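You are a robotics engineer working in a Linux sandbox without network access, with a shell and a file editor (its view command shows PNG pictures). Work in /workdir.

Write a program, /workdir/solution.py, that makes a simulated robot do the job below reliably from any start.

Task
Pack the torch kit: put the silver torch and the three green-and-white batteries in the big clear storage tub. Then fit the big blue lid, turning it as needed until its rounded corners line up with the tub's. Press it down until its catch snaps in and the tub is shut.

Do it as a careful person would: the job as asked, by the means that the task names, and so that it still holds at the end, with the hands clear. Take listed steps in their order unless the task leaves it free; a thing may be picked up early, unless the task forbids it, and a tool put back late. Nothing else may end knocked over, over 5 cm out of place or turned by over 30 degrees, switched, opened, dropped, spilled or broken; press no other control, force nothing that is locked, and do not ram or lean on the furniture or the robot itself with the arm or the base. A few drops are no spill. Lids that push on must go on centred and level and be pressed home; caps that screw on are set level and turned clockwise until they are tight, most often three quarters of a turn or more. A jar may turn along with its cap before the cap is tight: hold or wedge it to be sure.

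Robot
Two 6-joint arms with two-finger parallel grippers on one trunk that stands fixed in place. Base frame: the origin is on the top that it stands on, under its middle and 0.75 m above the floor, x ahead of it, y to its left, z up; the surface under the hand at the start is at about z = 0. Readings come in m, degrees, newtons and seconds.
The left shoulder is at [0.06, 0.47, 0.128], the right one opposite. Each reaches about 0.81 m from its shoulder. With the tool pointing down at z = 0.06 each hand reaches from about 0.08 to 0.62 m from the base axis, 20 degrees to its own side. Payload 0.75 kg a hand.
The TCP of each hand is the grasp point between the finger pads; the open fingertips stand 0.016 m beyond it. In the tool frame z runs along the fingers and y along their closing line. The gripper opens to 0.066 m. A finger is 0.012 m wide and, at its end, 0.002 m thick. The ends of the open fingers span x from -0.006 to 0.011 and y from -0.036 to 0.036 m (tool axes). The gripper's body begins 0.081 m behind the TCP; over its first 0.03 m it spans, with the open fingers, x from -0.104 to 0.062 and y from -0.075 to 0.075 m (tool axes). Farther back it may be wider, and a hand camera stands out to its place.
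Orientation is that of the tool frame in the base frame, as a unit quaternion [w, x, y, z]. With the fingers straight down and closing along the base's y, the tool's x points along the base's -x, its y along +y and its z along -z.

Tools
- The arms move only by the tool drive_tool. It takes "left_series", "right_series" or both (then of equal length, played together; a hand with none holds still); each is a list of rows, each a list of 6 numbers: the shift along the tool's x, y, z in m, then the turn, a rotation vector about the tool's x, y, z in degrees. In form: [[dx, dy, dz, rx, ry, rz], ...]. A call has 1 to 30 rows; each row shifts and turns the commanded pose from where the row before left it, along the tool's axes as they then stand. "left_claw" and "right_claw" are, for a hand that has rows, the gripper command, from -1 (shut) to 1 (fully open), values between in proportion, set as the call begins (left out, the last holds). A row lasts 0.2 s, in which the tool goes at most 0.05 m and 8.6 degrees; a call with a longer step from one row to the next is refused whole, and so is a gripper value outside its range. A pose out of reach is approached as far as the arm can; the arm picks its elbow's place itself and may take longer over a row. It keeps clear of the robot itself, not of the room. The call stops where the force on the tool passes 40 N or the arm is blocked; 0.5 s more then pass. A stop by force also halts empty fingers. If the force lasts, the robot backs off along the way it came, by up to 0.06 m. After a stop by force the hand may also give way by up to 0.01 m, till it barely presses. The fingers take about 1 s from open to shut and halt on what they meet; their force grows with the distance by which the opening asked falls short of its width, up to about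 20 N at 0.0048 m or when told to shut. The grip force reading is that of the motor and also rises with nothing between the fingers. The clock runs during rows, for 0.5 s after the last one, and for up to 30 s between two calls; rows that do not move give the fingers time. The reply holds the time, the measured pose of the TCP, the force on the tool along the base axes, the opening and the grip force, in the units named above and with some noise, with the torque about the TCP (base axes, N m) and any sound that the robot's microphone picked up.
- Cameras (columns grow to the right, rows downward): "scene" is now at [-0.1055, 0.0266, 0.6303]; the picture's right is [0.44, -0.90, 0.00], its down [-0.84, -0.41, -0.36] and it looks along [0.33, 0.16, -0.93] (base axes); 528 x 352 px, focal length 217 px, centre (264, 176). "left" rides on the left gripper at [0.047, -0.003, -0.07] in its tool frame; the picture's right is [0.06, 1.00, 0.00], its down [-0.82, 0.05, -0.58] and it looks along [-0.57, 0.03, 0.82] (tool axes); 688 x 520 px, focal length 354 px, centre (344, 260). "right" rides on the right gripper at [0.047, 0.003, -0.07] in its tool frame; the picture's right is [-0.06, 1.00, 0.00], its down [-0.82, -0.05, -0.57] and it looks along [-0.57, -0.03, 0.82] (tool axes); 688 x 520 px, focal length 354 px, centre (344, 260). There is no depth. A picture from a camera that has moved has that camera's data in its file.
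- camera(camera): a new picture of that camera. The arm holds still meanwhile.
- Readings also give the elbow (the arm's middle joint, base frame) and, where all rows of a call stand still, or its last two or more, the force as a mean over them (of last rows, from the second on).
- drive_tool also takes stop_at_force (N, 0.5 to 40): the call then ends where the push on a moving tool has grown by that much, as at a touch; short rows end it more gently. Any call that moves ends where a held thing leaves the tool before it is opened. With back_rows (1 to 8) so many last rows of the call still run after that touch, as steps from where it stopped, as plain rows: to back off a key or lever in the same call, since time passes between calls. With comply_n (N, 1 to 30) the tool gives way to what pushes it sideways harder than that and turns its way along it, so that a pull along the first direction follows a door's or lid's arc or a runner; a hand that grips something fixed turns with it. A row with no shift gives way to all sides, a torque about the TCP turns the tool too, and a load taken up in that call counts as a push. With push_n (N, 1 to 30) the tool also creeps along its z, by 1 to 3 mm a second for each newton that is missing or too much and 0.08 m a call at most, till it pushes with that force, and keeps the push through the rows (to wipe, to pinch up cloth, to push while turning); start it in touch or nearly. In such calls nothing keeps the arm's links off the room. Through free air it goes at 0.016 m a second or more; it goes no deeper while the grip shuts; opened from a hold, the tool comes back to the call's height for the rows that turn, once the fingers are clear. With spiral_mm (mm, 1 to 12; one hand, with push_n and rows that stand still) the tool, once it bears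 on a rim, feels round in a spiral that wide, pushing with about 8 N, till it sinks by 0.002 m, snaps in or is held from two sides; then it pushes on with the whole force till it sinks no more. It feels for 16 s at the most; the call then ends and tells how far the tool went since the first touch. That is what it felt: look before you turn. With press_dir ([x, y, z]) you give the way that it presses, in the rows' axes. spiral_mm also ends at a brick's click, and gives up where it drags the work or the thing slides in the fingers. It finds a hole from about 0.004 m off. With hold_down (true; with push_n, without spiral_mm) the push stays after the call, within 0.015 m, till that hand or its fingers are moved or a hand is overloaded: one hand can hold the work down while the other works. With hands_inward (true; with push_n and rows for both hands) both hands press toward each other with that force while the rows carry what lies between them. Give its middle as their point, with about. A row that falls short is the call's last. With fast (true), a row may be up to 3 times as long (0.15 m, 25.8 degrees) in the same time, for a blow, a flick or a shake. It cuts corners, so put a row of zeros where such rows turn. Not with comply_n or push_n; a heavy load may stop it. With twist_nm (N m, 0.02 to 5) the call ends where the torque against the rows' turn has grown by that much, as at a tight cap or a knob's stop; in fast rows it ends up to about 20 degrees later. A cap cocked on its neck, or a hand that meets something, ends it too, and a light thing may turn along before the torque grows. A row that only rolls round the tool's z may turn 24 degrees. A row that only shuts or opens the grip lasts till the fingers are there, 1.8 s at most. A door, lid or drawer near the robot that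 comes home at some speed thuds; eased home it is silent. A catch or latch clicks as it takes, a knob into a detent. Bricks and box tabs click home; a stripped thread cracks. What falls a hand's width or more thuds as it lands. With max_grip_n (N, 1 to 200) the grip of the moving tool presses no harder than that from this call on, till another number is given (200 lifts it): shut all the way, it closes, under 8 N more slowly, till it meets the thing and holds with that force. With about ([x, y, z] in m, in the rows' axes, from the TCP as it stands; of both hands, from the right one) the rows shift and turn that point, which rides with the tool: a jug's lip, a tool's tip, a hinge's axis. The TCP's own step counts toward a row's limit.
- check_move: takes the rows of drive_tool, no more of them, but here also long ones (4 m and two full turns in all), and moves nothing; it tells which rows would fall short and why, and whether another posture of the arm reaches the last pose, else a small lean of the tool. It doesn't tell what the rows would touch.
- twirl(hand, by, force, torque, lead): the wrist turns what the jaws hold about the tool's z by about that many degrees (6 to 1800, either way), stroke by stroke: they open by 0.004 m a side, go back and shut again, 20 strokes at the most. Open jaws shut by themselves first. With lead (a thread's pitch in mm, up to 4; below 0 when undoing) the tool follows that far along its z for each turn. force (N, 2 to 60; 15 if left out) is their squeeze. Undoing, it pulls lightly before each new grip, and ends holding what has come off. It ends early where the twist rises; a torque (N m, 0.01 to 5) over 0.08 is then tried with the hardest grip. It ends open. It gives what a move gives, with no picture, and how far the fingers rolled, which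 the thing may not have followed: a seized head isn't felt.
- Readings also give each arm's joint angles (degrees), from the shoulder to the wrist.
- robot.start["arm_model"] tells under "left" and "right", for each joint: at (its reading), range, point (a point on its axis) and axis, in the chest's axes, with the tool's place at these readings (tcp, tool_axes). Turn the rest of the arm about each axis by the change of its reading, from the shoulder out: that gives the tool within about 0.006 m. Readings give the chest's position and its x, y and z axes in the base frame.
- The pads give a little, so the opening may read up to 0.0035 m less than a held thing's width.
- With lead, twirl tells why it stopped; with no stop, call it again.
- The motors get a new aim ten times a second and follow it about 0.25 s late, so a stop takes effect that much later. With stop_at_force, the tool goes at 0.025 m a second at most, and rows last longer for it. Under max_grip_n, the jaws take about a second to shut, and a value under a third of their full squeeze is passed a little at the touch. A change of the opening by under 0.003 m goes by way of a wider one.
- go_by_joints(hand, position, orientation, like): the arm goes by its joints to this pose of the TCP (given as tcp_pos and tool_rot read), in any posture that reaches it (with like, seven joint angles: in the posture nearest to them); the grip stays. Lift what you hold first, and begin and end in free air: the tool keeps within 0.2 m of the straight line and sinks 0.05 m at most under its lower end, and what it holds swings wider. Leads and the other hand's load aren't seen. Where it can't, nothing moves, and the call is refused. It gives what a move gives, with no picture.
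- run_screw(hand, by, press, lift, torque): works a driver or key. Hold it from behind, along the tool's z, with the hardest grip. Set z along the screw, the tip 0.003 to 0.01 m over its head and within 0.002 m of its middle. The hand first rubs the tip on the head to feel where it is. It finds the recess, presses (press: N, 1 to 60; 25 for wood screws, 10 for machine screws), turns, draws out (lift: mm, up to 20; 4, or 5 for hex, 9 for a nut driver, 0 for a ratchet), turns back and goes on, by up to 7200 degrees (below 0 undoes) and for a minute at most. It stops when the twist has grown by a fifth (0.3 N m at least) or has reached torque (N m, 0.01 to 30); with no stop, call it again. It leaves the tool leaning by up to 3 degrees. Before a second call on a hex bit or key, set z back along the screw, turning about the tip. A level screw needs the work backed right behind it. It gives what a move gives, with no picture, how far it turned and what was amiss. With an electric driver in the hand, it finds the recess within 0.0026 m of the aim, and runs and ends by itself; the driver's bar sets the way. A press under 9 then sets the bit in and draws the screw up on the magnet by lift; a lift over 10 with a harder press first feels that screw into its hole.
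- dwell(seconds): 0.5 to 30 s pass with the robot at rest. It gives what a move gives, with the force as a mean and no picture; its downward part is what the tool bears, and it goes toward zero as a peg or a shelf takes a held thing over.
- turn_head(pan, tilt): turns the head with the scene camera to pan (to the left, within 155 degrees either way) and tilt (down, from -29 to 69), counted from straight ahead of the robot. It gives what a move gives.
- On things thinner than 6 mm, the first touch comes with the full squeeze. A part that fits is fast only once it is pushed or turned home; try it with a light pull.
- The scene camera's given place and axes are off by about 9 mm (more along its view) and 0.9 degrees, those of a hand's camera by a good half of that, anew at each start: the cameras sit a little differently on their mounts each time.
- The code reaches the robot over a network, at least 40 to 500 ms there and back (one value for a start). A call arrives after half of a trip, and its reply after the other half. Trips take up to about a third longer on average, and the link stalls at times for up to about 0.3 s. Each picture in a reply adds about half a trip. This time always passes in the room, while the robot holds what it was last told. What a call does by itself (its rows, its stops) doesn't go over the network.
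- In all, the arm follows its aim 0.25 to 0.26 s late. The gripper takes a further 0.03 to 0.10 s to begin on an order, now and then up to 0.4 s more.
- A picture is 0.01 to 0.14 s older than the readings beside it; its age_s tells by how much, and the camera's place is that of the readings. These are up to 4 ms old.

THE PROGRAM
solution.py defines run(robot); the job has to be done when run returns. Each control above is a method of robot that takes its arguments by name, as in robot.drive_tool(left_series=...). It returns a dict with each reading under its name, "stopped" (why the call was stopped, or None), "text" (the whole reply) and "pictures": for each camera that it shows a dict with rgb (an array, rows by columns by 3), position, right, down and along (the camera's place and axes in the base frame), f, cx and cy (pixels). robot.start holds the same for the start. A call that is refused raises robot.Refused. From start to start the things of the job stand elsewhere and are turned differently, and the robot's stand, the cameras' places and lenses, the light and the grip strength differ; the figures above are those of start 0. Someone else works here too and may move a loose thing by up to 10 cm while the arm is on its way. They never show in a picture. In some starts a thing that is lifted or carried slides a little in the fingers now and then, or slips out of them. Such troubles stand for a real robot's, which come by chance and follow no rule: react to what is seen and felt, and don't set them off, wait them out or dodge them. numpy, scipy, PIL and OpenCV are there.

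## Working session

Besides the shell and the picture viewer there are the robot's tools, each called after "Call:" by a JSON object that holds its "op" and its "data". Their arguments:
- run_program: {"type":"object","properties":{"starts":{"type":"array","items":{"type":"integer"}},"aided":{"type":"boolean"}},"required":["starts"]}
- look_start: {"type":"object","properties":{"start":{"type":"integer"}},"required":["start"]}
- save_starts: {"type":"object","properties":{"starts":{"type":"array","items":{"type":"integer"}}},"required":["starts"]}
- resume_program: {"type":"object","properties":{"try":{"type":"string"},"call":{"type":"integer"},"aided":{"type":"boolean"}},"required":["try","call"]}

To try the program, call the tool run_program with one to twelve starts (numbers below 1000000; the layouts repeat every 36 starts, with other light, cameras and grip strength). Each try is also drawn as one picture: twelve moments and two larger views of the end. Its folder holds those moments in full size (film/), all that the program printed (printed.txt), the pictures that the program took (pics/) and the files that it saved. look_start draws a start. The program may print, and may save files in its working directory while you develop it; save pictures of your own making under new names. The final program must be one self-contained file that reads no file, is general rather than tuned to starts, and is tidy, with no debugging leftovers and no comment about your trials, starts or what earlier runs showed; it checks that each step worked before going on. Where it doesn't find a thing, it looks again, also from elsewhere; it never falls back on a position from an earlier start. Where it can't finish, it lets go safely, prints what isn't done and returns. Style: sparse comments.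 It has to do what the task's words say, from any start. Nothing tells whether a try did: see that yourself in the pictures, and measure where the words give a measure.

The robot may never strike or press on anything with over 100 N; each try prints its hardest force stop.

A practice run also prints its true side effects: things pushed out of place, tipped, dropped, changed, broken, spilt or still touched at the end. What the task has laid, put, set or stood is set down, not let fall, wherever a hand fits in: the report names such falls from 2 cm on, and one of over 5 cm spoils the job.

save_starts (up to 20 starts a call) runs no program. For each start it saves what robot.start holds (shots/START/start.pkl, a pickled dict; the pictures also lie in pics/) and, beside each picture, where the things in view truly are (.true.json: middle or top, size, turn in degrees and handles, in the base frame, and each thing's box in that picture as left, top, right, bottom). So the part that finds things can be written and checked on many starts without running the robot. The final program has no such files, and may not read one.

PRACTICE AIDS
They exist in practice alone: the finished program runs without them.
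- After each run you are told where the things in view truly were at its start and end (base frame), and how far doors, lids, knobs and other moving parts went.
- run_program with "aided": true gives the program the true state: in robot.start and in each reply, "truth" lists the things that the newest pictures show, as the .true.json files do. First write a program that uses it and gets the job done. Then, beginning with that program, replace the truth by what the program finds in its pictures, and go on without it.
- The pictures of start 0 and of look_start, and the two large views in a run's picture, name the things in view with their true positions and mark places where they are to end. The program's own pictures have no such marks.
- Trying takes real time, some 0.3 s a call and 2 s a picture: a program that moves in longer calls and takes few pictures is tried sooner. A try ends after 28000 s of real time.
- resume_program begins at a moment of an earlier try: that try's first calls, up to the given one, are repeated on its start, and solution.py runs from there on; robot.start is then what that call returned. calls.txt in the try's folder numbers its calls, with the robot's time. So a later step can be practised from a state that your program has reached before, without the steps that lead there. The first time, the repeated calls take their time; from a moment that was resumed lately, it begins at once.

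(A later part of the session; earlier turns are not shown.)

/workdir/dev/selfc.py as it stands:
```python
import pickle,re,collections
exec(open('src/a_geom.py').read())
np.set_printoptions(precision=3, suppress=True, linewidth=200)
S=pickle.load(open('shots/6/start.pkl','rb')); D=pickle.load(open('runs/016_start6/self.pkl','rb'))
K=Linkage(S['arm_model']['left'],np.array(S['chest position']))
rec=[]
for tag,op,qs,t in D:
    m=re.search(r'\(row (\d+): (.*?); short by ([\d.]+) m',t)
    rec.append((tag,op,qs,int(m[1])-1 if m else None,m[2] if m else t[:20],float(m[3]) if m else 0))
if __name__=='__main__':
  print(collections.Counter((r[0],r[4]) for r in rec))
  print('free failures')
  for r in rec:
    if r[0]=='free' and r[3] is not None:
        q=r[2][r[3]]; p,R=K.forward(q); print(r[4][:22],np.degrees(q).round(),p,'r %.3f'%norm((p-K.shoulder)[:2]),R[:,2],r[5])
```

View /workdir/dev/m.png

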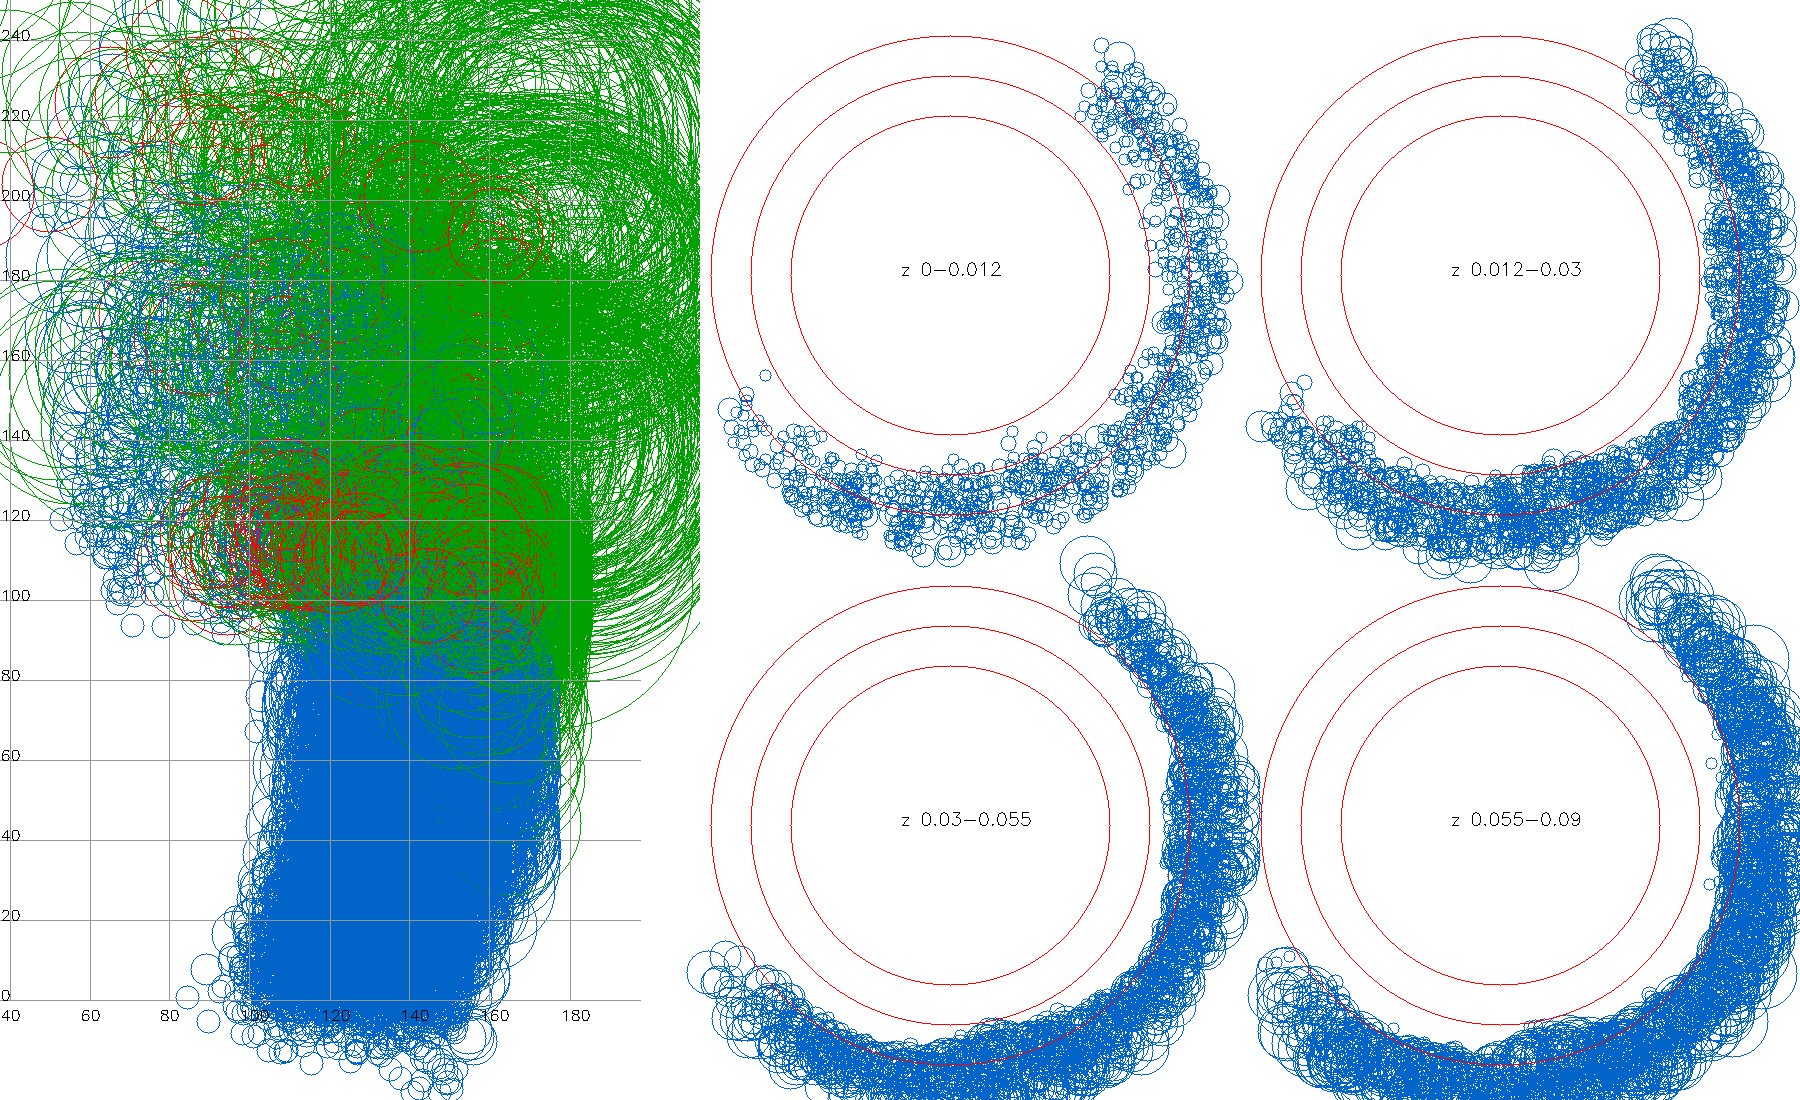

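```bash
cd /workdir; ls; ls src dev runs; cat src/a_geom.py
```

```text
dev
pics
runs
shots
solution.py
src
start0
dev:
ba.pkl
ba.py
ba2.py
col.py
crop.py
db.py
e1.py
e10.py
e11.py
e2.py
e3.py
e4.py
e5.py
e6.py
e7.py
e8.py
e9.py
fit0.py
hand.py
kin0.py
lay.py
m.png
m2.png
mont.py
ov.py
ov.txt
ov0.png
ov1.png
ov2.png
ov2.py
ov3.png
rect.py
selfc.py
selfc2.py
selfc3.py
t_cal.py
t_cal2.py
t_scene.py
xlib.py

runs:
003_start1
004_start1
006_start1
007_start1
008_start2
009_start2
010_start2
011_start1
012_start2
013_start2
014_start2
015_start6
016_start6

src:
a_geom.py
b_vision.py
"""Packs a torch and three batteries into a clear tub, then fits its lid and presses it shut."""
from dataclasses import dataclass, replace
from functools import cached_property
from typing import Callable

import cv2
import numpy as np
from scipy import ndimage, optimize
from scipy.sparse.csgraph import dijkstra
from scipy.spatial import cKDTree
from scipy.spatial.transform import Rotation

rad = np.radians
UP = np.array([0.0, 0.0, 1.0])
DOWN = np.diag([-1.0, 1.0, -1.0])

# Tub and lid are rounded squares; their rings are given as (half width, height).
SQUARENESS = 3.1
TUB_RINGS = ((0.1206, 0.1085), (0.1206, 0.095), (0.0947, 0.0037), (0.0639, 0.0031))
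LID_RINGS = ((0.1285, 0.0), (0.1285, 0.005), (0.125, 0.014))
TUB_TOP, TUB_FLOOR = 0.1085, 0.004
LID_SEAT, LID_TOP, LID_PANEL, LID_RIM = 0.100, 0.014, 0.004, 0.120


# ---------------------------------------------------------------- geometry

def turn(axis, angle):
    """Rotation matrices about x, y or z for any array of angles."""
    angle = np.asarray(angle, float)
    k = "xyz".index(axis)
    i, j = (k + 1) % 3, (k + 2) % 3
    m = np.zeros(angle.shape + (3, 3))
    m[..., k, k] = 1
    m[..., i, i] = m[..., j, j] = np.cos(angle)
    m[..., j, i] = np.sin(angle)
    m[..., i, j] = -np.sin(angle)
    return m


def attitude(yaw, roll=0.0, pitch=0.0):
    """Tool pointing down, turned by yaw, leaned across its jaws by roll and along them by pitch."""
    return turn("z", yaw) @ DOWN @ turn("x", roll) @ turn("y", pitch)


def rotvec(m):
    return Rotation.from_matrix(m).as_rotvec()


def matrix(v):
    return Rotation.from_rotvec(v).as_matrix()


def wrap(angle, period=2 * np.pi):
    return (angle + period / 2) % period - period / 2


def norm(v):
    return np.linalg.norm(v, axis=-1)


def heading(angle):
    return np.stack([np.cos(angle), np.sin(angle), np.zeros_like(angle, float)], -1)


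def grid(*values):
    return [g.ravel() for g in np.meshgrid(*values, indexing="ij")]


def to_segment(points, a, b):
    ab = b - a
    t = np.clip(((points - a) * ab).sum(-1) / ((ab * ab).sum(-1) + 1e-12), 0, 1)
    return norm(points - a - t[..., None] * ab)


def ramp(value, low, high):
    return np.clip((value - low) / (high - low), 0, 1)


def girth(x, y):
    """Half width of the rounded square that passes through a point."""
    return (np.abs(x) ** SQUARENESS + np.abs(y) ** SQUARENESS) ** (1 / SQUARENESS)


def ring(half, z, count=120):
    out = heading((np.arange(count) + 0.5) * 2 * np.pi / count)
    return out * (half / girth(out[:, 0], out[:, 1]))[:, None] + z * UP


def yaw_of(r):
    return np.arctan2(r[..., 1, 0], r[..., 0, 0])


def line(p0, r0, p1, r1, shares):
    """Poses along the straight way between two poses."""
    shares = np.asarray(shares, float)[:, None]
    return p0 + shares * (p1 - p0), r0 @ matrix(shares * rotvec(r0.T @ r1))


class Linkage:
    """Kinematics of one arm. Angles: azimuth, upper arm, elbow, forearm roll, wrist bend, tool roll."""

    def __init__(self, model, chest):
        used = [0, 1, 3, 4, 5, 6]
        points = np.array(model["point"])[used] + chest
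        tcp = np.array(model["tcp"]) + chest
        self.shoulder = points[1]
        self.upper = norm(points[2] - points[1])
        self.fore = norm(points[4] - points[2])
        self.hand = norm(tcp - points[4])
        q = self.inverse(tcp, np.array(model["tool_axes"]).T)
        sign = np.sign((self.axes(q) * np.array(model["axis"])[used]).sum(-1))
        travel = rad(np.array(model["range"])[used] - np.array(model["at"])[used, None])
        ends = q[:, None] + sign[:, None] * travel
        self.low, self.high = ends.min(1) + rad(3), ends.max(1) - rad(3)
        self.low[2], self.low[4] = rad(22), rad(15)

    def joints(self, q):
        plane = turn("z", q[..., 0])
        elbow = self.shoulder + self.upper * (plane @ turn("y", q[..., 1]))[..., 2]
        forearm = plane @ turn("y", q[..., 1] + q[..., 2])
        return elbow, elbow + self.fore * forearm[..., 2], forearm

    def forward(self, q):
        _, wrist, forearm = self.joints(q)
        r = forearm @ turn("z", q[..., 3]) @ turn("y", q[..., 4]) @ turn("z", q[..., 5])
        return wrist + self.hand * r[..., 2], r

    def axes(self, q):
        forearm = self.joints(q)[2]
        bend = forearm @ turn("z", q[3])
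        return np.array([UP, forearm[:, 1], forearm[:, 1], forearm[:, 2], bend[:, 1], self.forward(q)[1][:, 2]])

    def inverse(self, p, r):
        w = p - self.hand * r[..., 2] - self.shoulder
        azimuth = np.arctan2(w[..., 1], w[..., 0])
        cos = ((w * w).sum(-1) - self.upper ** 2 - self.fore ** 2) / (2 * self.upper * self.fore)
        elbow = np.arccos(np.clip(cos, -1, 1))
        upper = np.arctan2(norm(w[..., :2]), w[..., 2]) - np.arctan2(
            self.fore * np.sin(elbow), self.upper + self.fore * np.cos(elbow))
        m = np.swapaxes(turn("z", azimuth) @ turn("y", upper + elbow), -1, -2) @ r
        return np.stack([azimuth, upper, elbow, np.arctan2(m[..., 1, 2], m[..., 0, 2]),
                         np.arccos(np.clip(m[..., 2, 2], -1, 1)), np.arctan2(m[..., 2, 1], -m[..., 2, 0])], -1)

    def within(self, q):
        ahead = self.upper * np.sin(q[..., 1]) + self.fore * np.sin(q[..., 1] + q[..., 2])
        return ((q >= self.low) & (q <= self.high)).all(-1) & (ahead > 0.07)
```

```bash
cd /workdir; cat src/b_vision.py
```

```text
# ---------------------------------------------------------------- vision

class Eye:
    """A camera and its errors: six joint offsets of the arm that bears it, then the mount's shift and turn."""

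    def __init__(self, name, start, linkage=None):
        self.name, self.linkage = name, linkage
        self.error = np.zeros(12)
        self.spread = np.repeat([rad(2.0), 0.012, rad(1.0)], [6, 3, 3])
        if linkage:
            self.spread = np.repeat([rad(0.6), rad(1.6), 0.004, 0.009, rad(0.5)], [3, 3, 2, 1, 3])
            p, r = tool_pose(start, name)
            position, axes = camera_pose(start["pictures"][name])
            self.mount = r.T @ (position - p), r.T @ axes

    def true_pose(self, position, axes, error):
        if self.linkage:
            r = axes @ self.mount[1].T
            p = position - r @ self.mount[0]
            p, r = self.linkage.forward(self.linkage.inverse(p, r) + error[:6])
            position, axes = p + r @ self.mount[0], r @ self.mount[1]
        return position + axes @ error[6:9], axes @ matrix(error[9:])


def tool_pose(reply, hand):
    w, x, y, z = reply[hand + "_tool_rot"]
    return np.array(reply[hand + "_tcp_pos"]), Rotation.from_quat([x, y, z, w]).as_matrix()


def camera_pose(data):
    return np.array(data["position"]), matrix(rotvec(np.array([data["right"], data["down"], data["along"]]).T))


class Picture:
    def __init__(self, eye, data):
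        self.eye, self.read = eye, camera_pose(data)
        self.f, self.centre = data["f"], np.array([data["cx"], data["cy"]]) - 0.5
        rgb = cv2.GaussianBlur(np.asarray(data["rgb"], np.float32), (0, 0), 0.7)
        wood = (rgb[..., 2] < 0.5 * rgb[..., 1]) & (rgb[..., 0] > rgb[..., 1])
        if wood.mean() > 0.05:
            red, green, _ = np.median(rgb[wood], axis=0)
            rgb = rgb * np.clip([95 / red, 68 / green, 68 / green], 0.6, 1.6).astype(np.float32)
        self.rgb = rgb
        self.r, self.g, self.b = cv2.split(rgb + 1)
        self.place()

    def place(self):
        self.position, self.axes = self.eye.true_pose(*self.read, self.eye.error)

    def project(self, points):
        local = (points - self.position) @ self.axes
        return self.f * local[..., :2] / np.maximum(local[..., 2:], 1e-3) + self.centre

    def sample(self, image, pixels):
        pixels = np.clip(pixels, -9, 9999).astype(np.float32)
        return cv2.remap(image, pixels[..., 0], pixels[..., 1], cv2.INTER_LINEAR)

    def flatten(self, feature, xs, ys, z):
        """A feature map seen from above, on the plane at height z; indexed by x, then y."""
        x, y = np.meshgrid(xs, ys, indexing="ij")
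        return self.sample(getattr(self, feature), self.project(np.stack([x, y, np.full_like(x, z)], -1)))

    @cached_property
    def wood(self):
        return ramp(self.b / self.g, 0.7, 0.5) * ramp(self.r / self.g, 1.1, 1.25) * (1 - self.orange)

    @cached_property
    def orange(self):
        return ramp(self.r / (self.g + 3), 1.52, 1.66) * ramp(self.r, 35, 50)

    @cached_property
    def green(self):
        return ramp((self.g - np.maximum(self.r, self.b)) / (self.g + 15), 0.02, 0.18)

    @cached_property
    def white(self):
        return ramp(np.minimum(self.r, self.b), 45, 125)

    @cached_property
    def silver(self):
        return ramp(self.b / self.r, 0.5, 1.1) * ramp(self.r, 35, 60)

    @cached_property
    def blue(self):
        return ramp((self.b - self.r) / (self.r + self.g + self.b + 20), 0.2, 0.36) * ramp(self.b / self.g, 1.1, 1.35)

    @cached_property
    def ridge(self):
        size = 2 * round(self.f / 90) + 1
        return ramp(cv2.morphologyEx(self.b, cv2.MORPH_TOPHAT, np.ones((size, size), np.uint8)), 3, 25)


def contrast(distance, band, surround=1.0, side=True):
    """Weights that favour the inside of an outline (distance below 0) and disfavour a band around it."""
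    inside = ramp(distance, 0.001, -0.001)
    around = (1 - inside) * ramp(distance, band + 0.001, band - 0.001) * side
    return inside / inside.sum() - surround * around / around.sum()


def tub_pattern(u, v):
    rim, _, floor, inner = (np.abs(girth(u, v) - half) for half, _ in TUB_RINGS)
    return [("ridge", 0.102, contrast(rim - 0.005, 0.012, 0.5)),
            ("ridge", 0.0035, contrast(np.minimum(floor, inner) - 0.004, 0.01, 0.5))]


def lid_pattern(u, v):
    return [("blue", 0.007, contrast(girth(u, v) - LID_RINGS[0][0], 0.025))]


def torch_pattern(u, v):
    radius = np.interp(u, [0.022, 0.047], [0.0147, 0.022])
    distance = np.maximum(np.abs(v) - radius, np.abs(u) - 0.084)
    return [("silver", 0.019, contrast(distance, 0.012, side=side)) for side in (v > 0, v < 0)]


def battery_pattern(u, v):
    def part(middle, half):
        return contrast(np.maximum(np.abs(v) - 0.0072, np.abs(u - middle) - half), 0.005, 0.7)
    return [("green", 0.007, part(0.0135, 0.011)), ("white", 0.007, part(-0.0115, 0.014))]


def rim_points(picture, p, r, reach):
    """Points of the tub's rings, and where the picture shows the bright line of each."""
    model = np.array([ring(*size) for size in TUB_RINGS]) @ r.T + p
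    pixels = picture.project(model)
    normals = outward(pixels)
    lines = picture.project(np.array([ring(*size, 500) for size in TUB_RINGS]) @ r.T + p)
    apart = np.array([cKDTree(np.delete(lines, k, 0).reshape(-1, 2)).query(pixels[k])[0] for k in range(4)])
    model, pixels, normals = (a[apart > picture.f / 65] for a in (model, pixels, normals))
    steps, colours = profiles(picture, pixels, normals, reach)
    light = colours[..., 2]
    middle, before, after = light[:, 12:-12], light[:, :-24], light[:, 24:]
    strength = 2 * middle - light[:, 2:-22] - light[:, 22:-2] - 6 * (steps / reach) ** 2
    seen = (middle - np.maximum(before, after) > 3) & (colours[:, 12:-12, 0] > 0.55 * middle)
    return strongest(model, pixels, normals, steps, strength, seen & (np.minimum(before, after) > 5))


def outline_points(picture, p, r, reach):
    """Points of the lid's silhouette, and where the blue ends in the picture."""
    model = np.array([ring(*size) for size in LID_RINGS]) @ r.T + p
    pixels = picture.project(model)
    normals = outward(pixels)[1]
    outer = (pixels * normals).sum(-1).argmax(0), np.arange(len(normals))
    steps, colours = profiles(picture, pixels[outer], normals, reach)
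    blue = (colours[..., 2] - colours[..., 0]) / (colours.sum(-1) + 20)
    edge = (colours[..., 2] - 2.6 * colours[..., 0]) / (colours[..., 2] + 2.6 * colours[..., 0] + 250)
    seen = (blue[:, :-24] > 0.28) & (blue[:, :-24] - blue[:, 24:] > 0.17) & (colours[:, 24:].sum(-1) > 75)
    return strongest(model[outer], pixels[outer], normals, steps, (edge[:, 9:-15] - edge[:, 15:-9]) * seen, seen)


def outward(pixels):
    along = np.roll(pixels, -1, -2) - np.roll(pixels, 1, -2)
    normals = along[..., ::-1] * [1, -1] / (norm(along)[..., None] + 1e-9)
    return normals * np.sign((normals * (pixels - pixels.mean(-2, keepdims=True))).sum())


def profiles(picture, pixels, normals, reach):
    steps = np.arange(-reach - 3, reach + 3.01, 0.25)
    across = pixels[:, None] + steps[:, None] * normals[:, None]
    along = normals[:, None, ::-1] * [1, -1]
    if not len(pixels):
        return steps[12:-12], np.zeros((0, len(steps), 3))
    colours = np.mean([picture.sample(picture.rgb, across + k * along) for k in (-1.5, 0, 1.5)], 0)
    return steps[12:-12], ndimage.gaussian_filter1d(colours, 1.5, axis=1)


def strongest(model, pixels, normals, steps, strength, seen):
    best = strength.argmax(1)
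    keep = seen[np.arange(len(best)), best] & (best > 0) & (best < len(steps) - 1)
    return model[keep], (pixels + steps[best, None] * normals)[keep], normals[keep]


@dataclass(frozen=True)
class Kind:
    name: str
    pattern: Callable
    half_length: float
    period: float
    step: float
    least_score: float
    edges: Callable = None
    half_width: float = 0.0
    height: float = 0.0


TUB = Kind("tub", tub_pattern, 0.14, np.pi / 2, 0.004, 0.2, rim_points)
LID = Kind("lid", lid_pattern, 0.15, np.pi / 2, 0.005, 0.5, outline_points)
TORCH = Kind("torch", torch_pattern, 0.084, 2 * np.pi, 0.002, 0.5, half_width=0.0147, height=0.018)
BATTERY = Kind("battery", battery_pattern, 0.025, 2 * np.pi, 0.001, 0.3, half_width=0.007, height=0.007)


@dataclass(eq=False)
class Thing:
    kind: Kind
    p: np.ndarray
    r: np.ndarray
    score: float = 0.0
    information: np.ndarray = None


def search(picture, kind, low, high, coarse=1, lift=0.0):
    """All places between two corners where a kind of thing seems to lie, the likeliest first."""
    step = kind.step * coarse
    pad = int((1.15 * kind.half_length + 0.012) / step)
    xs, ys = (np.arange(a - pad * step, b + pad * step, step) for a, b in zip(low[:2], high[:2]))
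    u, v = np.mgrid[-pad:pad + 1, -pad:pad + 1] * step
    maps = [picture.flatten(feature, xs, ys, z + lift) for feature, z, _ in kind.pattern(u, v)]
    yaws = np.arange(0, kind.period - 1e-6, rad(6 * coarse))
    scores = np.ones((len(yaws), len(xs), len(ys)), np.float32)
    for score, c, s in zip(scores, np.cos(yaws), np.sin(yaws)):
        for flat, (_, _, weights) in zip(maps, kind.pattern(c * u + s * v, c * v - s * u)):
            score *= np.maximum(cv2.filter2D(flat, -1, weights.astype(np.float32)), 0) ** (1 / len(maps))
    scores = scores[:, pad:-pad, pad:-pad]
    best = scores.max(0)
    peaks = np.argwhere((best == ndimage.maximum_filter(best, 9)) & (best > kind.least_score))
    found = []
    for i, j in sorted(peaks, key=lambda at: -best[tuple(at)])[:12]:
        k = scores[:, i, j].argmax()
        a, b, c = scores[np.arange(k - 1, k + 2) % len(yaws), i, j]
        yaw = yaws[k] + yaws[1] * (a - c) / (2 * (a - 2 * b + c) - 1e-9)
        p = np.array([xs[i + pad], ys[j + pad], kind.height + lift])
        if all(norm(p - other.p) > 0.5 * kind.half_length for other in found):
            found.append(Thing(kind, p, turn("z", yaw), float(b)))
    return found


def fit(thing, pictures, shift, tilt, reaches=(8, 5, 3, 2, 2), upright=False):
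    """Refines the pose of the tub or lid on its edges; the score is the number of edge points that agree."""
    spread = np.repeat([shift, tilt], 3) * ([1, 1, 1e-3, 1e-3, 1e-3, 1] if upright else 1)
    p, r = thing.p, thing.r
    for reach in reaches:
        matches = [thing.kind.edges(picture, p, r, reach) for picture in pictures]
        models = [(points - p) @ r for points, _, _ in matches]
        for _ in range(3):
            misses, slopes = [], []
            for picture, model, (_, pixels, normals) in zip(pictures, models, matches):
                arms = model @ r.T
                seen = picture.project(p + arms)
                depth = (p + arms - picture.position) @ picture.axes[:, 2]
                lean = (normals * (seen - picture.centre)).sum(-1) / picture.f
                slope = np.column_stack([normals, -lean]) @ picture.axes.T * (picture.f / depth)[:, None]
                misses.append((normals * (seen - pixels)).sum(-1))
                slopes.append(np.hstack([slope, np.cross(arms, slope)]))
            miss, slope = np.concatenate(misses), np.vstack(slopes)
            weight = 1 / (1 + (miss / (0.25 * reach)) ** 2) / (0.3 * reach) ** 2
            information = slope.T @ (weight[:, None] * slope)
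            strayed = np.concatenate([p - thing.p, rotvec(r @ thing.r.T)])
            change = -np.linalg.solve(information + np.diag(spread ** -2.0),
                                      slope.T @ (weight * miss) + strayed / spread ** 2)
            p, r = p + change[:3], matrix(change[3:]) @ r
    return Thing(thing.kind, p, r, float((np.abs(miss) < 0.7).sum()), information)


def sight_tub(picture, guess):
    """The tub's pose as one picture shows it, errors of the camera included."""
    starts = [guess]
    for rough in search(picture, TUB, guess.p - 0.12, guess.p + 0.12)[:1]:
        rough = fit(rough, [picture], 0.015, rad(3), (8, 5))
        starts += [replace(rough, r=matrix(rad(4) * lean) @ rough.r) for lean in [0 * UP, *heading(np.arange(6.0))]]
    tub = max((fit(start, [picture], 0.02, rad(5), (4, 3, 2, 2)) for start in starts), key=lambda t: t.score)
    return tub if tub.score > 110 else None


def calibrate(sightings, tub):
    """Finds the errors of cameras and arms that make all sightings of the tub agree. Gives the tub's pose."""
    eyes = list(dict.fromkeys(picture.eye for picture, _ in sightings))
    spread = np.concatenate([eye.spread for eye in eyes] + [np.ones(3)])
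    noise = np.diag(np.repeat([0.0012, rad(0.17)], 3) ** 2)
    terms = [(picture, (seen.p - picture.position) @ picture.axes, picture.axes.T @ seen.r,
              np.linalg.inv(np.linalg.cholesky(4 * np.linalg.inv(seen.information + np.eye(6)) + noise)))
             for picture, seen in sightings]

    def misses(scaled):
        x = scaled * spread
        out = [scaled[:-3]]
        for picture, p, r, whiten in terms:
            k = 12 * eyes.index(picture.eye)
            position, axes = picture.eye.true_pose(*picture.read, x[k:k + 12])
            r = axes @ r
            twist = wrap(yaw_of(r) - x[-1], TUB.period)
            out.append(whiten @ np.concatenate([position + axes @ p - [x[-3], x[-2], 0], [-r[1, 2], r[0, 2], twist]]))
        return np.concatenate(out)

    first = np.concatenate([eye.error for eye in eyes] + [tub.p[:2], [yaw_of(tub.r)]])
    x = optimize.least_squares(misses, first / spread, loss="soft_l1", f_scale=2, x_scale="jac", ftol=1e-5).x * spread
    for k, eye in enumerate(eyes):
        eye.error = x[12 * k:12 * k + 12]
    for (picture, p, r, _), (_, seen) in zip(terms, sightings):
        picture.place()
        seen.p, seen.r = picture.position + picture.axes @ p, picture.axes @ r
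    return Thing(TUB, np.array([x[-3], x[-2], 0.0]), turn("z", x[-1]))
```

```bash
cd /workdir; cat dev/xlib.py; cat dev/selfc2.py; cat dev/lay.py; python dev/lay.py
```

```text
import numpy as np, pickle, time
from scipy.spatial.transform import Rotation as Rot
np.set_printoptions(precision=4, suppress=True, linewidth=200)
def q2R(q): return Rot.from_quat([q[1],q[2],q[3],q[0]]).as_matrix()
def R2q(R):
    q=Rot.from_matrix(R).as_quat(); return [float(q[3]),float(q[0]),float(q[1]),float(q[2])]
DOWN=np.diag([-1.,1,-1])
def ori(yaw=0,pitch=0,roll=0):
    # yaw about base z; pitch>0 leans fingers toward the tool's +x (camera looks more straight down)
    return Rot.from_euler('z',yaw,degrees=True).as_matrix()@DOWN@Rot.from_euler('YX',[pitch,roll],degrees=True).as_matrix()
class X:
    def __init__(s,robot):
        s.r=robot; s.last=robot.start; s.log=[]; s.calls=[]; s.quiet=False; s.mute=False
        s.cmd={h:s.pose(h) for h in ('left','right')}
    def pose(s,h,r=None):
        r=r or s.last
        return np.array(r[h+'_tcp_pos']),q2R(r[h+'_tool_rot'])
    def rows(s,h,p,R,step=0.04,ang=8,n=None,frm=None):
        p0,R0=frm or s.cmd[h]
        rv=Rot.from_matrix(R0.T@R).as_rotvec()
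        n=n or int(max(1,np.ceil(np.linalg.norm(p-p0)/step),np.ceil(np.degrees(np.linalg.norm(rv))/ang)))
        out=[];Rc=R0
        for i in range(n):
            d=Rc.T@(p-p0)/n
            out.append([float(v) for v in d]+[float(v) for v in np.degrees(rv/n)])
            Rc=Rc@Rot.from_rotvec(rv/n).as_matrix()
        return out
    def move(s,h,p,R=None,step=0.04,ang=8,hold=0,verbose=False,**kw):
        p=np.array(p,float); R=s.cmd[h][1] if R is None else R
        rows=s.rows(h,p,R,step,ang)+[[0.]*6]*hold
        while rows:
            r=s.r.drive_tool(**{h+'_series':rows[:30]},**kw); rows=rows[30:]
            s.last=r
        mp,mR=s.pose(h)
        s.calls.append(dict(h=h,p=p,R=R,frm=s.cmd[h],kw=kw,r={k:v for k,v in r.items() if k not in ('pictures','text')}))
        if r['stopped']:
            p0=s.cmd[h][0]; u=(p-p0)/max(1e-9,np.linalg.norm(p-p0))
            s.cmd[h]=(p0+u*((mp-p0)@u),R) if 'as much as' in r['stopped'] else (mp,mR)
        else: s.cmd[h]=(p,R)
        ex=[l for l in r['text'].split('\n') if not l.startswith(('left','right','chest','head','time_s','stops so','stopped in'))]
        if ex: print('   >>',ex)
        if not s.mute and (not s.quiet or r['stopped']): print(h,'t %.1f'%r['time_s'],'cmd',p,'err mm',np.round((mp-p)*1e3,1),'rot',np.round(np.degrees(Rot.from_matrix(mR@R.T).as_rotvec()),1),'F',r[h+'_ft_force'],'w',r[h+'_width'],'g',r[h+'_gripper_force'],(r['stopped'] or '')[30:70])
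        if verbose: print(r['text'])
        return r
    def cam(s,c,tag=''):
        r=s.r.camera(camera=c); 
        s.log.append(dict(tag=tag,cam=c,reply={k:v for k,v in r.items()},last={k:v for k,v in s.last.items() if k!='pictures'}))
        return r
    def save(s,name='log.pkl'):
        pickle.dump(s.log,open(name,'wb')); pickle.dump(s.calls,open('calls.pkl','wb'))
    def servo(s,h,p,R,n=3,tol=0.0012,**kw):
        p=np.array(p); s.quiet=True
        s.move(h,p,R,**kw)
        for i in range(n):
            mp,mR=s.pose(h)
            if np.linalg.norm(mp-p)<tol: break
            s.move(h,s.cmd[h][0]+p-mp,R@mR.T@s.cmd[h][1])
        s.quiet=False
        mp,mR=s.pose(h)
        print('servo',h,p,np.round((mp-p)*1e3,1),np.round(np.degrees(Rot.from_matrix(mR@R.T).as_rotvec()),1))
    def rel(s,h,d,**kw): return s.move(h,s.cmd[h][0]+d,**kw)
    def tr(s,r,*names):
        print('   truth',[(t['name'][:9],t['centre'],t['yaw'],t['tilt'],t['foot_top_z']) for t in r.get('truth',[]) if t['name'] in names])
exec(open('dev/selfc.py').read().split("if __name__")[0])
FINGER = np.array([(0.004, 0.001, 0.013, 0.003), (0.006, 0.003, 0.004, 0.004), (0.008, 0.005, -0.008, 0.006),
                   (0.010, 0.007, -0.022, 0.008), (0.012, 0.009, -0.038, 0.011), (0.014, 0.012, -0.056, 0.014),
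                   (0.009, 0.012, -0.074, 0.013)])
PALM = np.array([(x, y, -0.095, 0.018) for x in (-0.014, 0.01) for y in np.linspace(-0.063, 0.063, 5)]
                + [(x, y, z, r) for x, z, r in ((-0.068, -0.135, 0.021), (-0.097, -0.124, 0.025)) for y in (-0.008, 0.008)]
                + [(0.051, 0, -0.092, 0.014), (0.03, 0, -0.095, 0.012), (-0.01, 0, -0.128, 0.036), (0, 0, -0.17, 0.036), (0, 0, -0.2, 0.042)])
def hand(op): return np.vstack([(FINGER+[0,op/2+0.001,0,0])*[a,b,1,1] for a in (-1,1) for b in (-1,1)]+[PALM])
B=[]
for tag,op,qs,k,why,short in rec:
    if tag=='base' and k is not None and k>=6:
        p,R=K.forward(qs[k]); u=(p-K.shoulder)*[1,1,0]; u/=norm(u); p=p+u*short
        H=hand(op); B.append((H[:,:3]@R.T+p-K.shoulder*[1,1,0],H[:,3],np.arctan2(u[1],u[0]),p,R,K.inverse(p,R),op))
C=np.array([b[0] for b in B]); Rr=np.array([b[1] for b in B]); az=np.array([b[2] for b in B]); Q=np.array([b[5] for b in B]); P=np.array([b[3] for b in B])
def cyl(C,r,z0,z1,cx=0,cy=0):
    d=np.stack([norm(C[...,:2]-[cx,cy])-r,abs(C[...,2]-(z0+z1)/2)-(z1-z0)/2],-1); return norm(np.maximum(d,0))+np.minimum(d.max(-1),0)
def box(C,hx,hy,z0,z1,rr,cx=0):
    d=np.stack([abs(C[...,0]-cx)-hx,abs(C[...,1])-hy,abs(C[...,2]-(z0+z1)/2)-(z1-z0)/2],-1); return norm(np.maximum(d,0))+np.minimum(d.max(-1),0)-rr
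low=P[:,2]<0.03
def report(nm,f,x0):
    o=optimize.least_squares(lambda x:(f(x)-Rr).min(-1)[low]*1e3,x0,loss='soft_l1',x_scale=0.01); r=o.fun
    print(nm,o.x,'cost %.0f'%o.cost,np.percentile(r,[1,5,25,50,75,95,99]).round(1)); return o.x,(f(o.x)-Rr)
x,d=report('cyl',lambda x:cyl(C,*x[:3])-x[3],[0.09,0.04,0.1,0.01])
report('cyl0',lambda x:cyl(C,x[0],-1,x[1])-x[2],[0.09,0.1,0.01])
x2,d2=report('cyloff',lambda x:cyl(C,*x[:3],x[4],x[5])-x[3],[0.09,0.04,0.1,0.01,0,0])
report('box',lambda x:box(C,*x),[0.07,0.07,0.04,0.1,0.02,0])
report('sph',lambda x:norm(C-[x[2],0,x[0]])-x[1],[0.06,0.1,0])
Cw=np.einsum('nkj,nji->nki',C,turn('z',Q[:,0]))
report('boxrot',lambda x:box(Cw,*x),[0.07,0.07,0.04,0.1,0.02,0])
for dd in (d,d2):
  r=dd.min(-1)*1e3; k=dd.argmin(-1)
  for a in range(-140,45,20):
    m=low&(az>rad(a))&(az<=rad(a+20)); print(a,m.sum(),np.percentile(r[m],[10,50,90]).round(1))
  for j in np.unique(k): m=(k==j); print('sphere',j,hand(0.03)[j],m.sum(),np.percentile(r[m],[10,50,90]).round(1),'z',np.median(C[m,j,2]).round(3)) if m.sum()>5 else 0
import json,numpy as np,glob
def things(s):
    T=[]
    for f in glob.glob(f'shots/{s}/pics/*.true.json'):
        for t in json.load(open(f))['things']:
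            if 'centre' in t and not any(u['name']==t['name'] and u['centre']==t['centre'] for u in T): T.append(t)
    return T
STARTS=list(range(12))+[48]+list(range(13,36))
if __name__=='__main__':
  for s in STARTS:
    T=things(s)
    g=lambda n:''.join('%3d,%4d,%4d|'%(t['centre'][0]*1e3,t['centre'][1]*1e3,t.get('yaw',999)) for t in T if n in t['name'] and (n!='battery' or t['name']==n) and (n!='lid' or 'tub' in t['name']))
    print('%2d'%(s%36),g('storage'),'L',g('lid'),'T',g('torch'),'B',g('battery'),'E',g('eraser')[:8],'S',g('spray')[:8])
 0 247,  41, -93| L 173,-270, -90| T 141, 281,  89| B  58, 320,-109|225, 232, 167|156, 462, 139| E 223, 400 S 294, 570
 1 191,  70, -90| L 191,-220, -90| T 231, 256, -16| B  47, 389,   8|309, 468, -41|184, 393,  54| E 241, 450 S 
 2 290,  69, -90| L 290,-221, -90| T 250, 295,-103| B 167, 317,-136|370, 333,-126|196, 455,-127|345,-588, -90|396,-598, -89|369,-635, -93| E 340, 449 S 294, 570
 3 290,-117, -90| L 290,-407, -90| T 239, 113,  95| B 168,  61,-150|295, 214, -78|252, 302,  87| E 340, 263 S 
 4 184,  20, -90| L 184,-270, -90| T 174, 220, -90| B  74, 186,-155|253, 333, -20| -1, 387, 116| E 234, 400 S 294, 570
 5 240,  62, -90| L  T 250, 284,  63| B  96, 374,  59|145, 337, -82|160, 449,  52|295,-588, -90|319,-635, -93|346,-598, -89| E 290, 442 S 244, 570
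 6 290, -80, -90| L 290,-370, -90| T 231, 139,  47| B 108, 202, -67|271, 286, 160|170, 259, -30| E 340, 300 S 325, 570
 7 290, 141, -90| L 290,-149, -90| T 317, 338, 178| B 169, 376,-152|296, 456,-167|172, 544,  29| E  S 294, 620
 8 209,  23, -88| L  T 101, 228,  -2| B  41, 334, -16|318, 194, -35|237, 409, 114|295,-638, -90|319,-685, -93|346,-648, -89| E 290, 396 S 242, 518
 9 207,   8, 176| L 188,-270, -90| T 202, 192, -10| B  51, 336, -51|290, 338,-108|172, 355,-168|345,-588, -90|396,-598, -89|369,-635, -93| E 238, 400 S 294, 570
10 290,-116, -90| L 290,-406, -90| T 246,  54, 171| B 293, 260,-135|216, 132,-160|380, 178,  47| E 340, 264 S 
11 223, 107, 180| L 290,-232, -90| T 190, 288, -15| B 140, 388,  37|341, 261,  -6|264, 434, -53| E 340, 438 S 
12 229,  50,   3| L  T 143, 242, -12| B  69, 345, -12|139, 343, -99|232, 360,   6|295,-638, -90|319,-685, -93|346,-648, -89| E 290, 449 S 238, 512
13 185,  20, -90| L 185,-270, -90| T 173, 197,  13| B  41, 272,  18|153, 427,  67|282, 308,-100| E 235, 400 S 294, 570
14 290, -57, -90| L 290,-347, -90| T 255, 118,   6| B 122, 157, -40|182, 262, 118|216, 337,  59| E 340, 323 S 294, 620
15 256, -30, -90| L 256,-320, -90| T 305, 153, 170| B 180, 214, -66|350, 277, 110|127, 258,-127| E 306, 350 S 294, 520
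16 290, -63, -90| L 290,-353, -90| T 280, 137, -90| B 162, 295, 122|379, 180, -62|281, 347, 114| E 340, 317 S 294, 520
17 208,  30,  81| L 290,-264, -90| T 307, 222,  -7| B 186, 279,  40|366, 315, -91|239, 478,  97|345,-638, -90|396,-648, -89|369,-685, -93| E 340, 406 S 294, 520
18 290,  99, -90| L 290,-191, -90| T 249, 258,   2| B 127, 279,  59|221, 326, 126|160, 411, 169| E 340, 479 S 294, 570
19 229, -83,-178| L 290,-371, -90| T 206,  94,-173| B 296, 255, -82|374, 204, -56|133, 203,  23| E 340, 299 S 
20 244, -58, -99| L 290,-377, -90| T 336, 163,-160| B 133, 161,-117|274, 333,-113|267, 390,-176| E 340, 293 S 294, 570
21 290, -56, -90| L 290,-346, -90| T 323, 157,-130| B 111, 188,   7|243, 360, 100|219, 421, -25|345,-588, -90|396,-598, -89|369,-635, -93| E 340, 324 S 294, 570
22 266, -79, -89| L 290,-345, -90| T 184, 116, 159| B 217, 237,  39|378, 272, 173|240, 385,  -7| E 340, 325 S 294, 570
23 211, -48, -98| L 290,-327, -90| T 250, 205,   2| B 193, 148,   9|371, 278,  -2|276, 310,-152|345,-588, -90|396,-598, -89|369,-635, -93| E 340, 343 S 325, 570
24 290,  32, -90| L 290,-258, -90| T 280, 232, -90| B 263, 441,-115|201, 248, -60|159, 415, 160| E  S 
25 282,  68, -95| L 290,-203, -90| T 312, 293,  -8| B 186, 500, -20|300, 380, 145|147, 410,  29| E  S 
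26 230,  20, -90| L 230,-270, -90| T 220, 220, -90| B 156, 185,  93|346, 382,-120|226, 401,-173|345,-588, -90|396,-598, -89|369,-635, -93| E 280, 400 S 294, 570
27 290, -70, -90| L 290,-360, -90| T 312, 150,  70| B 198,  97, -88|266, 355,  45|221, 239, -72| E 340, 310 S 294, 520
28 290, -45, -90| L 290,-335, -90| T 151, 146, 171| B 274, 370,-141|381, 244,  40|312, 425,  21|345,-588, -90|396,-598, -89|369,-635, -93| E 340, 335 S 294, 570
29 302, -59,  91| L 290,-328, -90| T 314, 108,   1| B 216, 236, 118|343, 215, 156|132, 210, 130| E 340, 342 S 
30 266,  62,  88| L 247,-270, -90| T 149, 225,   2| B 210, 445, 176|329, 297, -66|106, 358,  18|345,-588, -90|396,-598, -89|369,-635, -93| E 297, 400 S 294, 570
31 290, -65, -90| L 290,-355, -90| T 280, 135, -90| B 373, 257,  19|347, 155,-156|375, 320,  82| E 340, 315 S 294, 520
32 290,-101, -90| L 290,-391, -90| T 327,  94,-178| B 379, 169, 152|218, 163,  39|169, 310,-139| E 340, 279 S 
33 290,-139, -90| L 290,-429, -90| T 205,  44,  16| B 123, 229, -84|343, 156, 160|158, 158, 138| E 340, 241 S 
34 290,-163, -90| L 290,-453, -90| T 280,  37, -90| B 148, 127, -88|350, 121,  97|120, 245,  46| E 340, 217 S 294, 520
35 203,  20, -90| L 203,-270, -90| T 279, 219,  23| B 125, 225,  78|154, 421,  37| 81, 384, -94| E 253, 400 S 244, 570
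```

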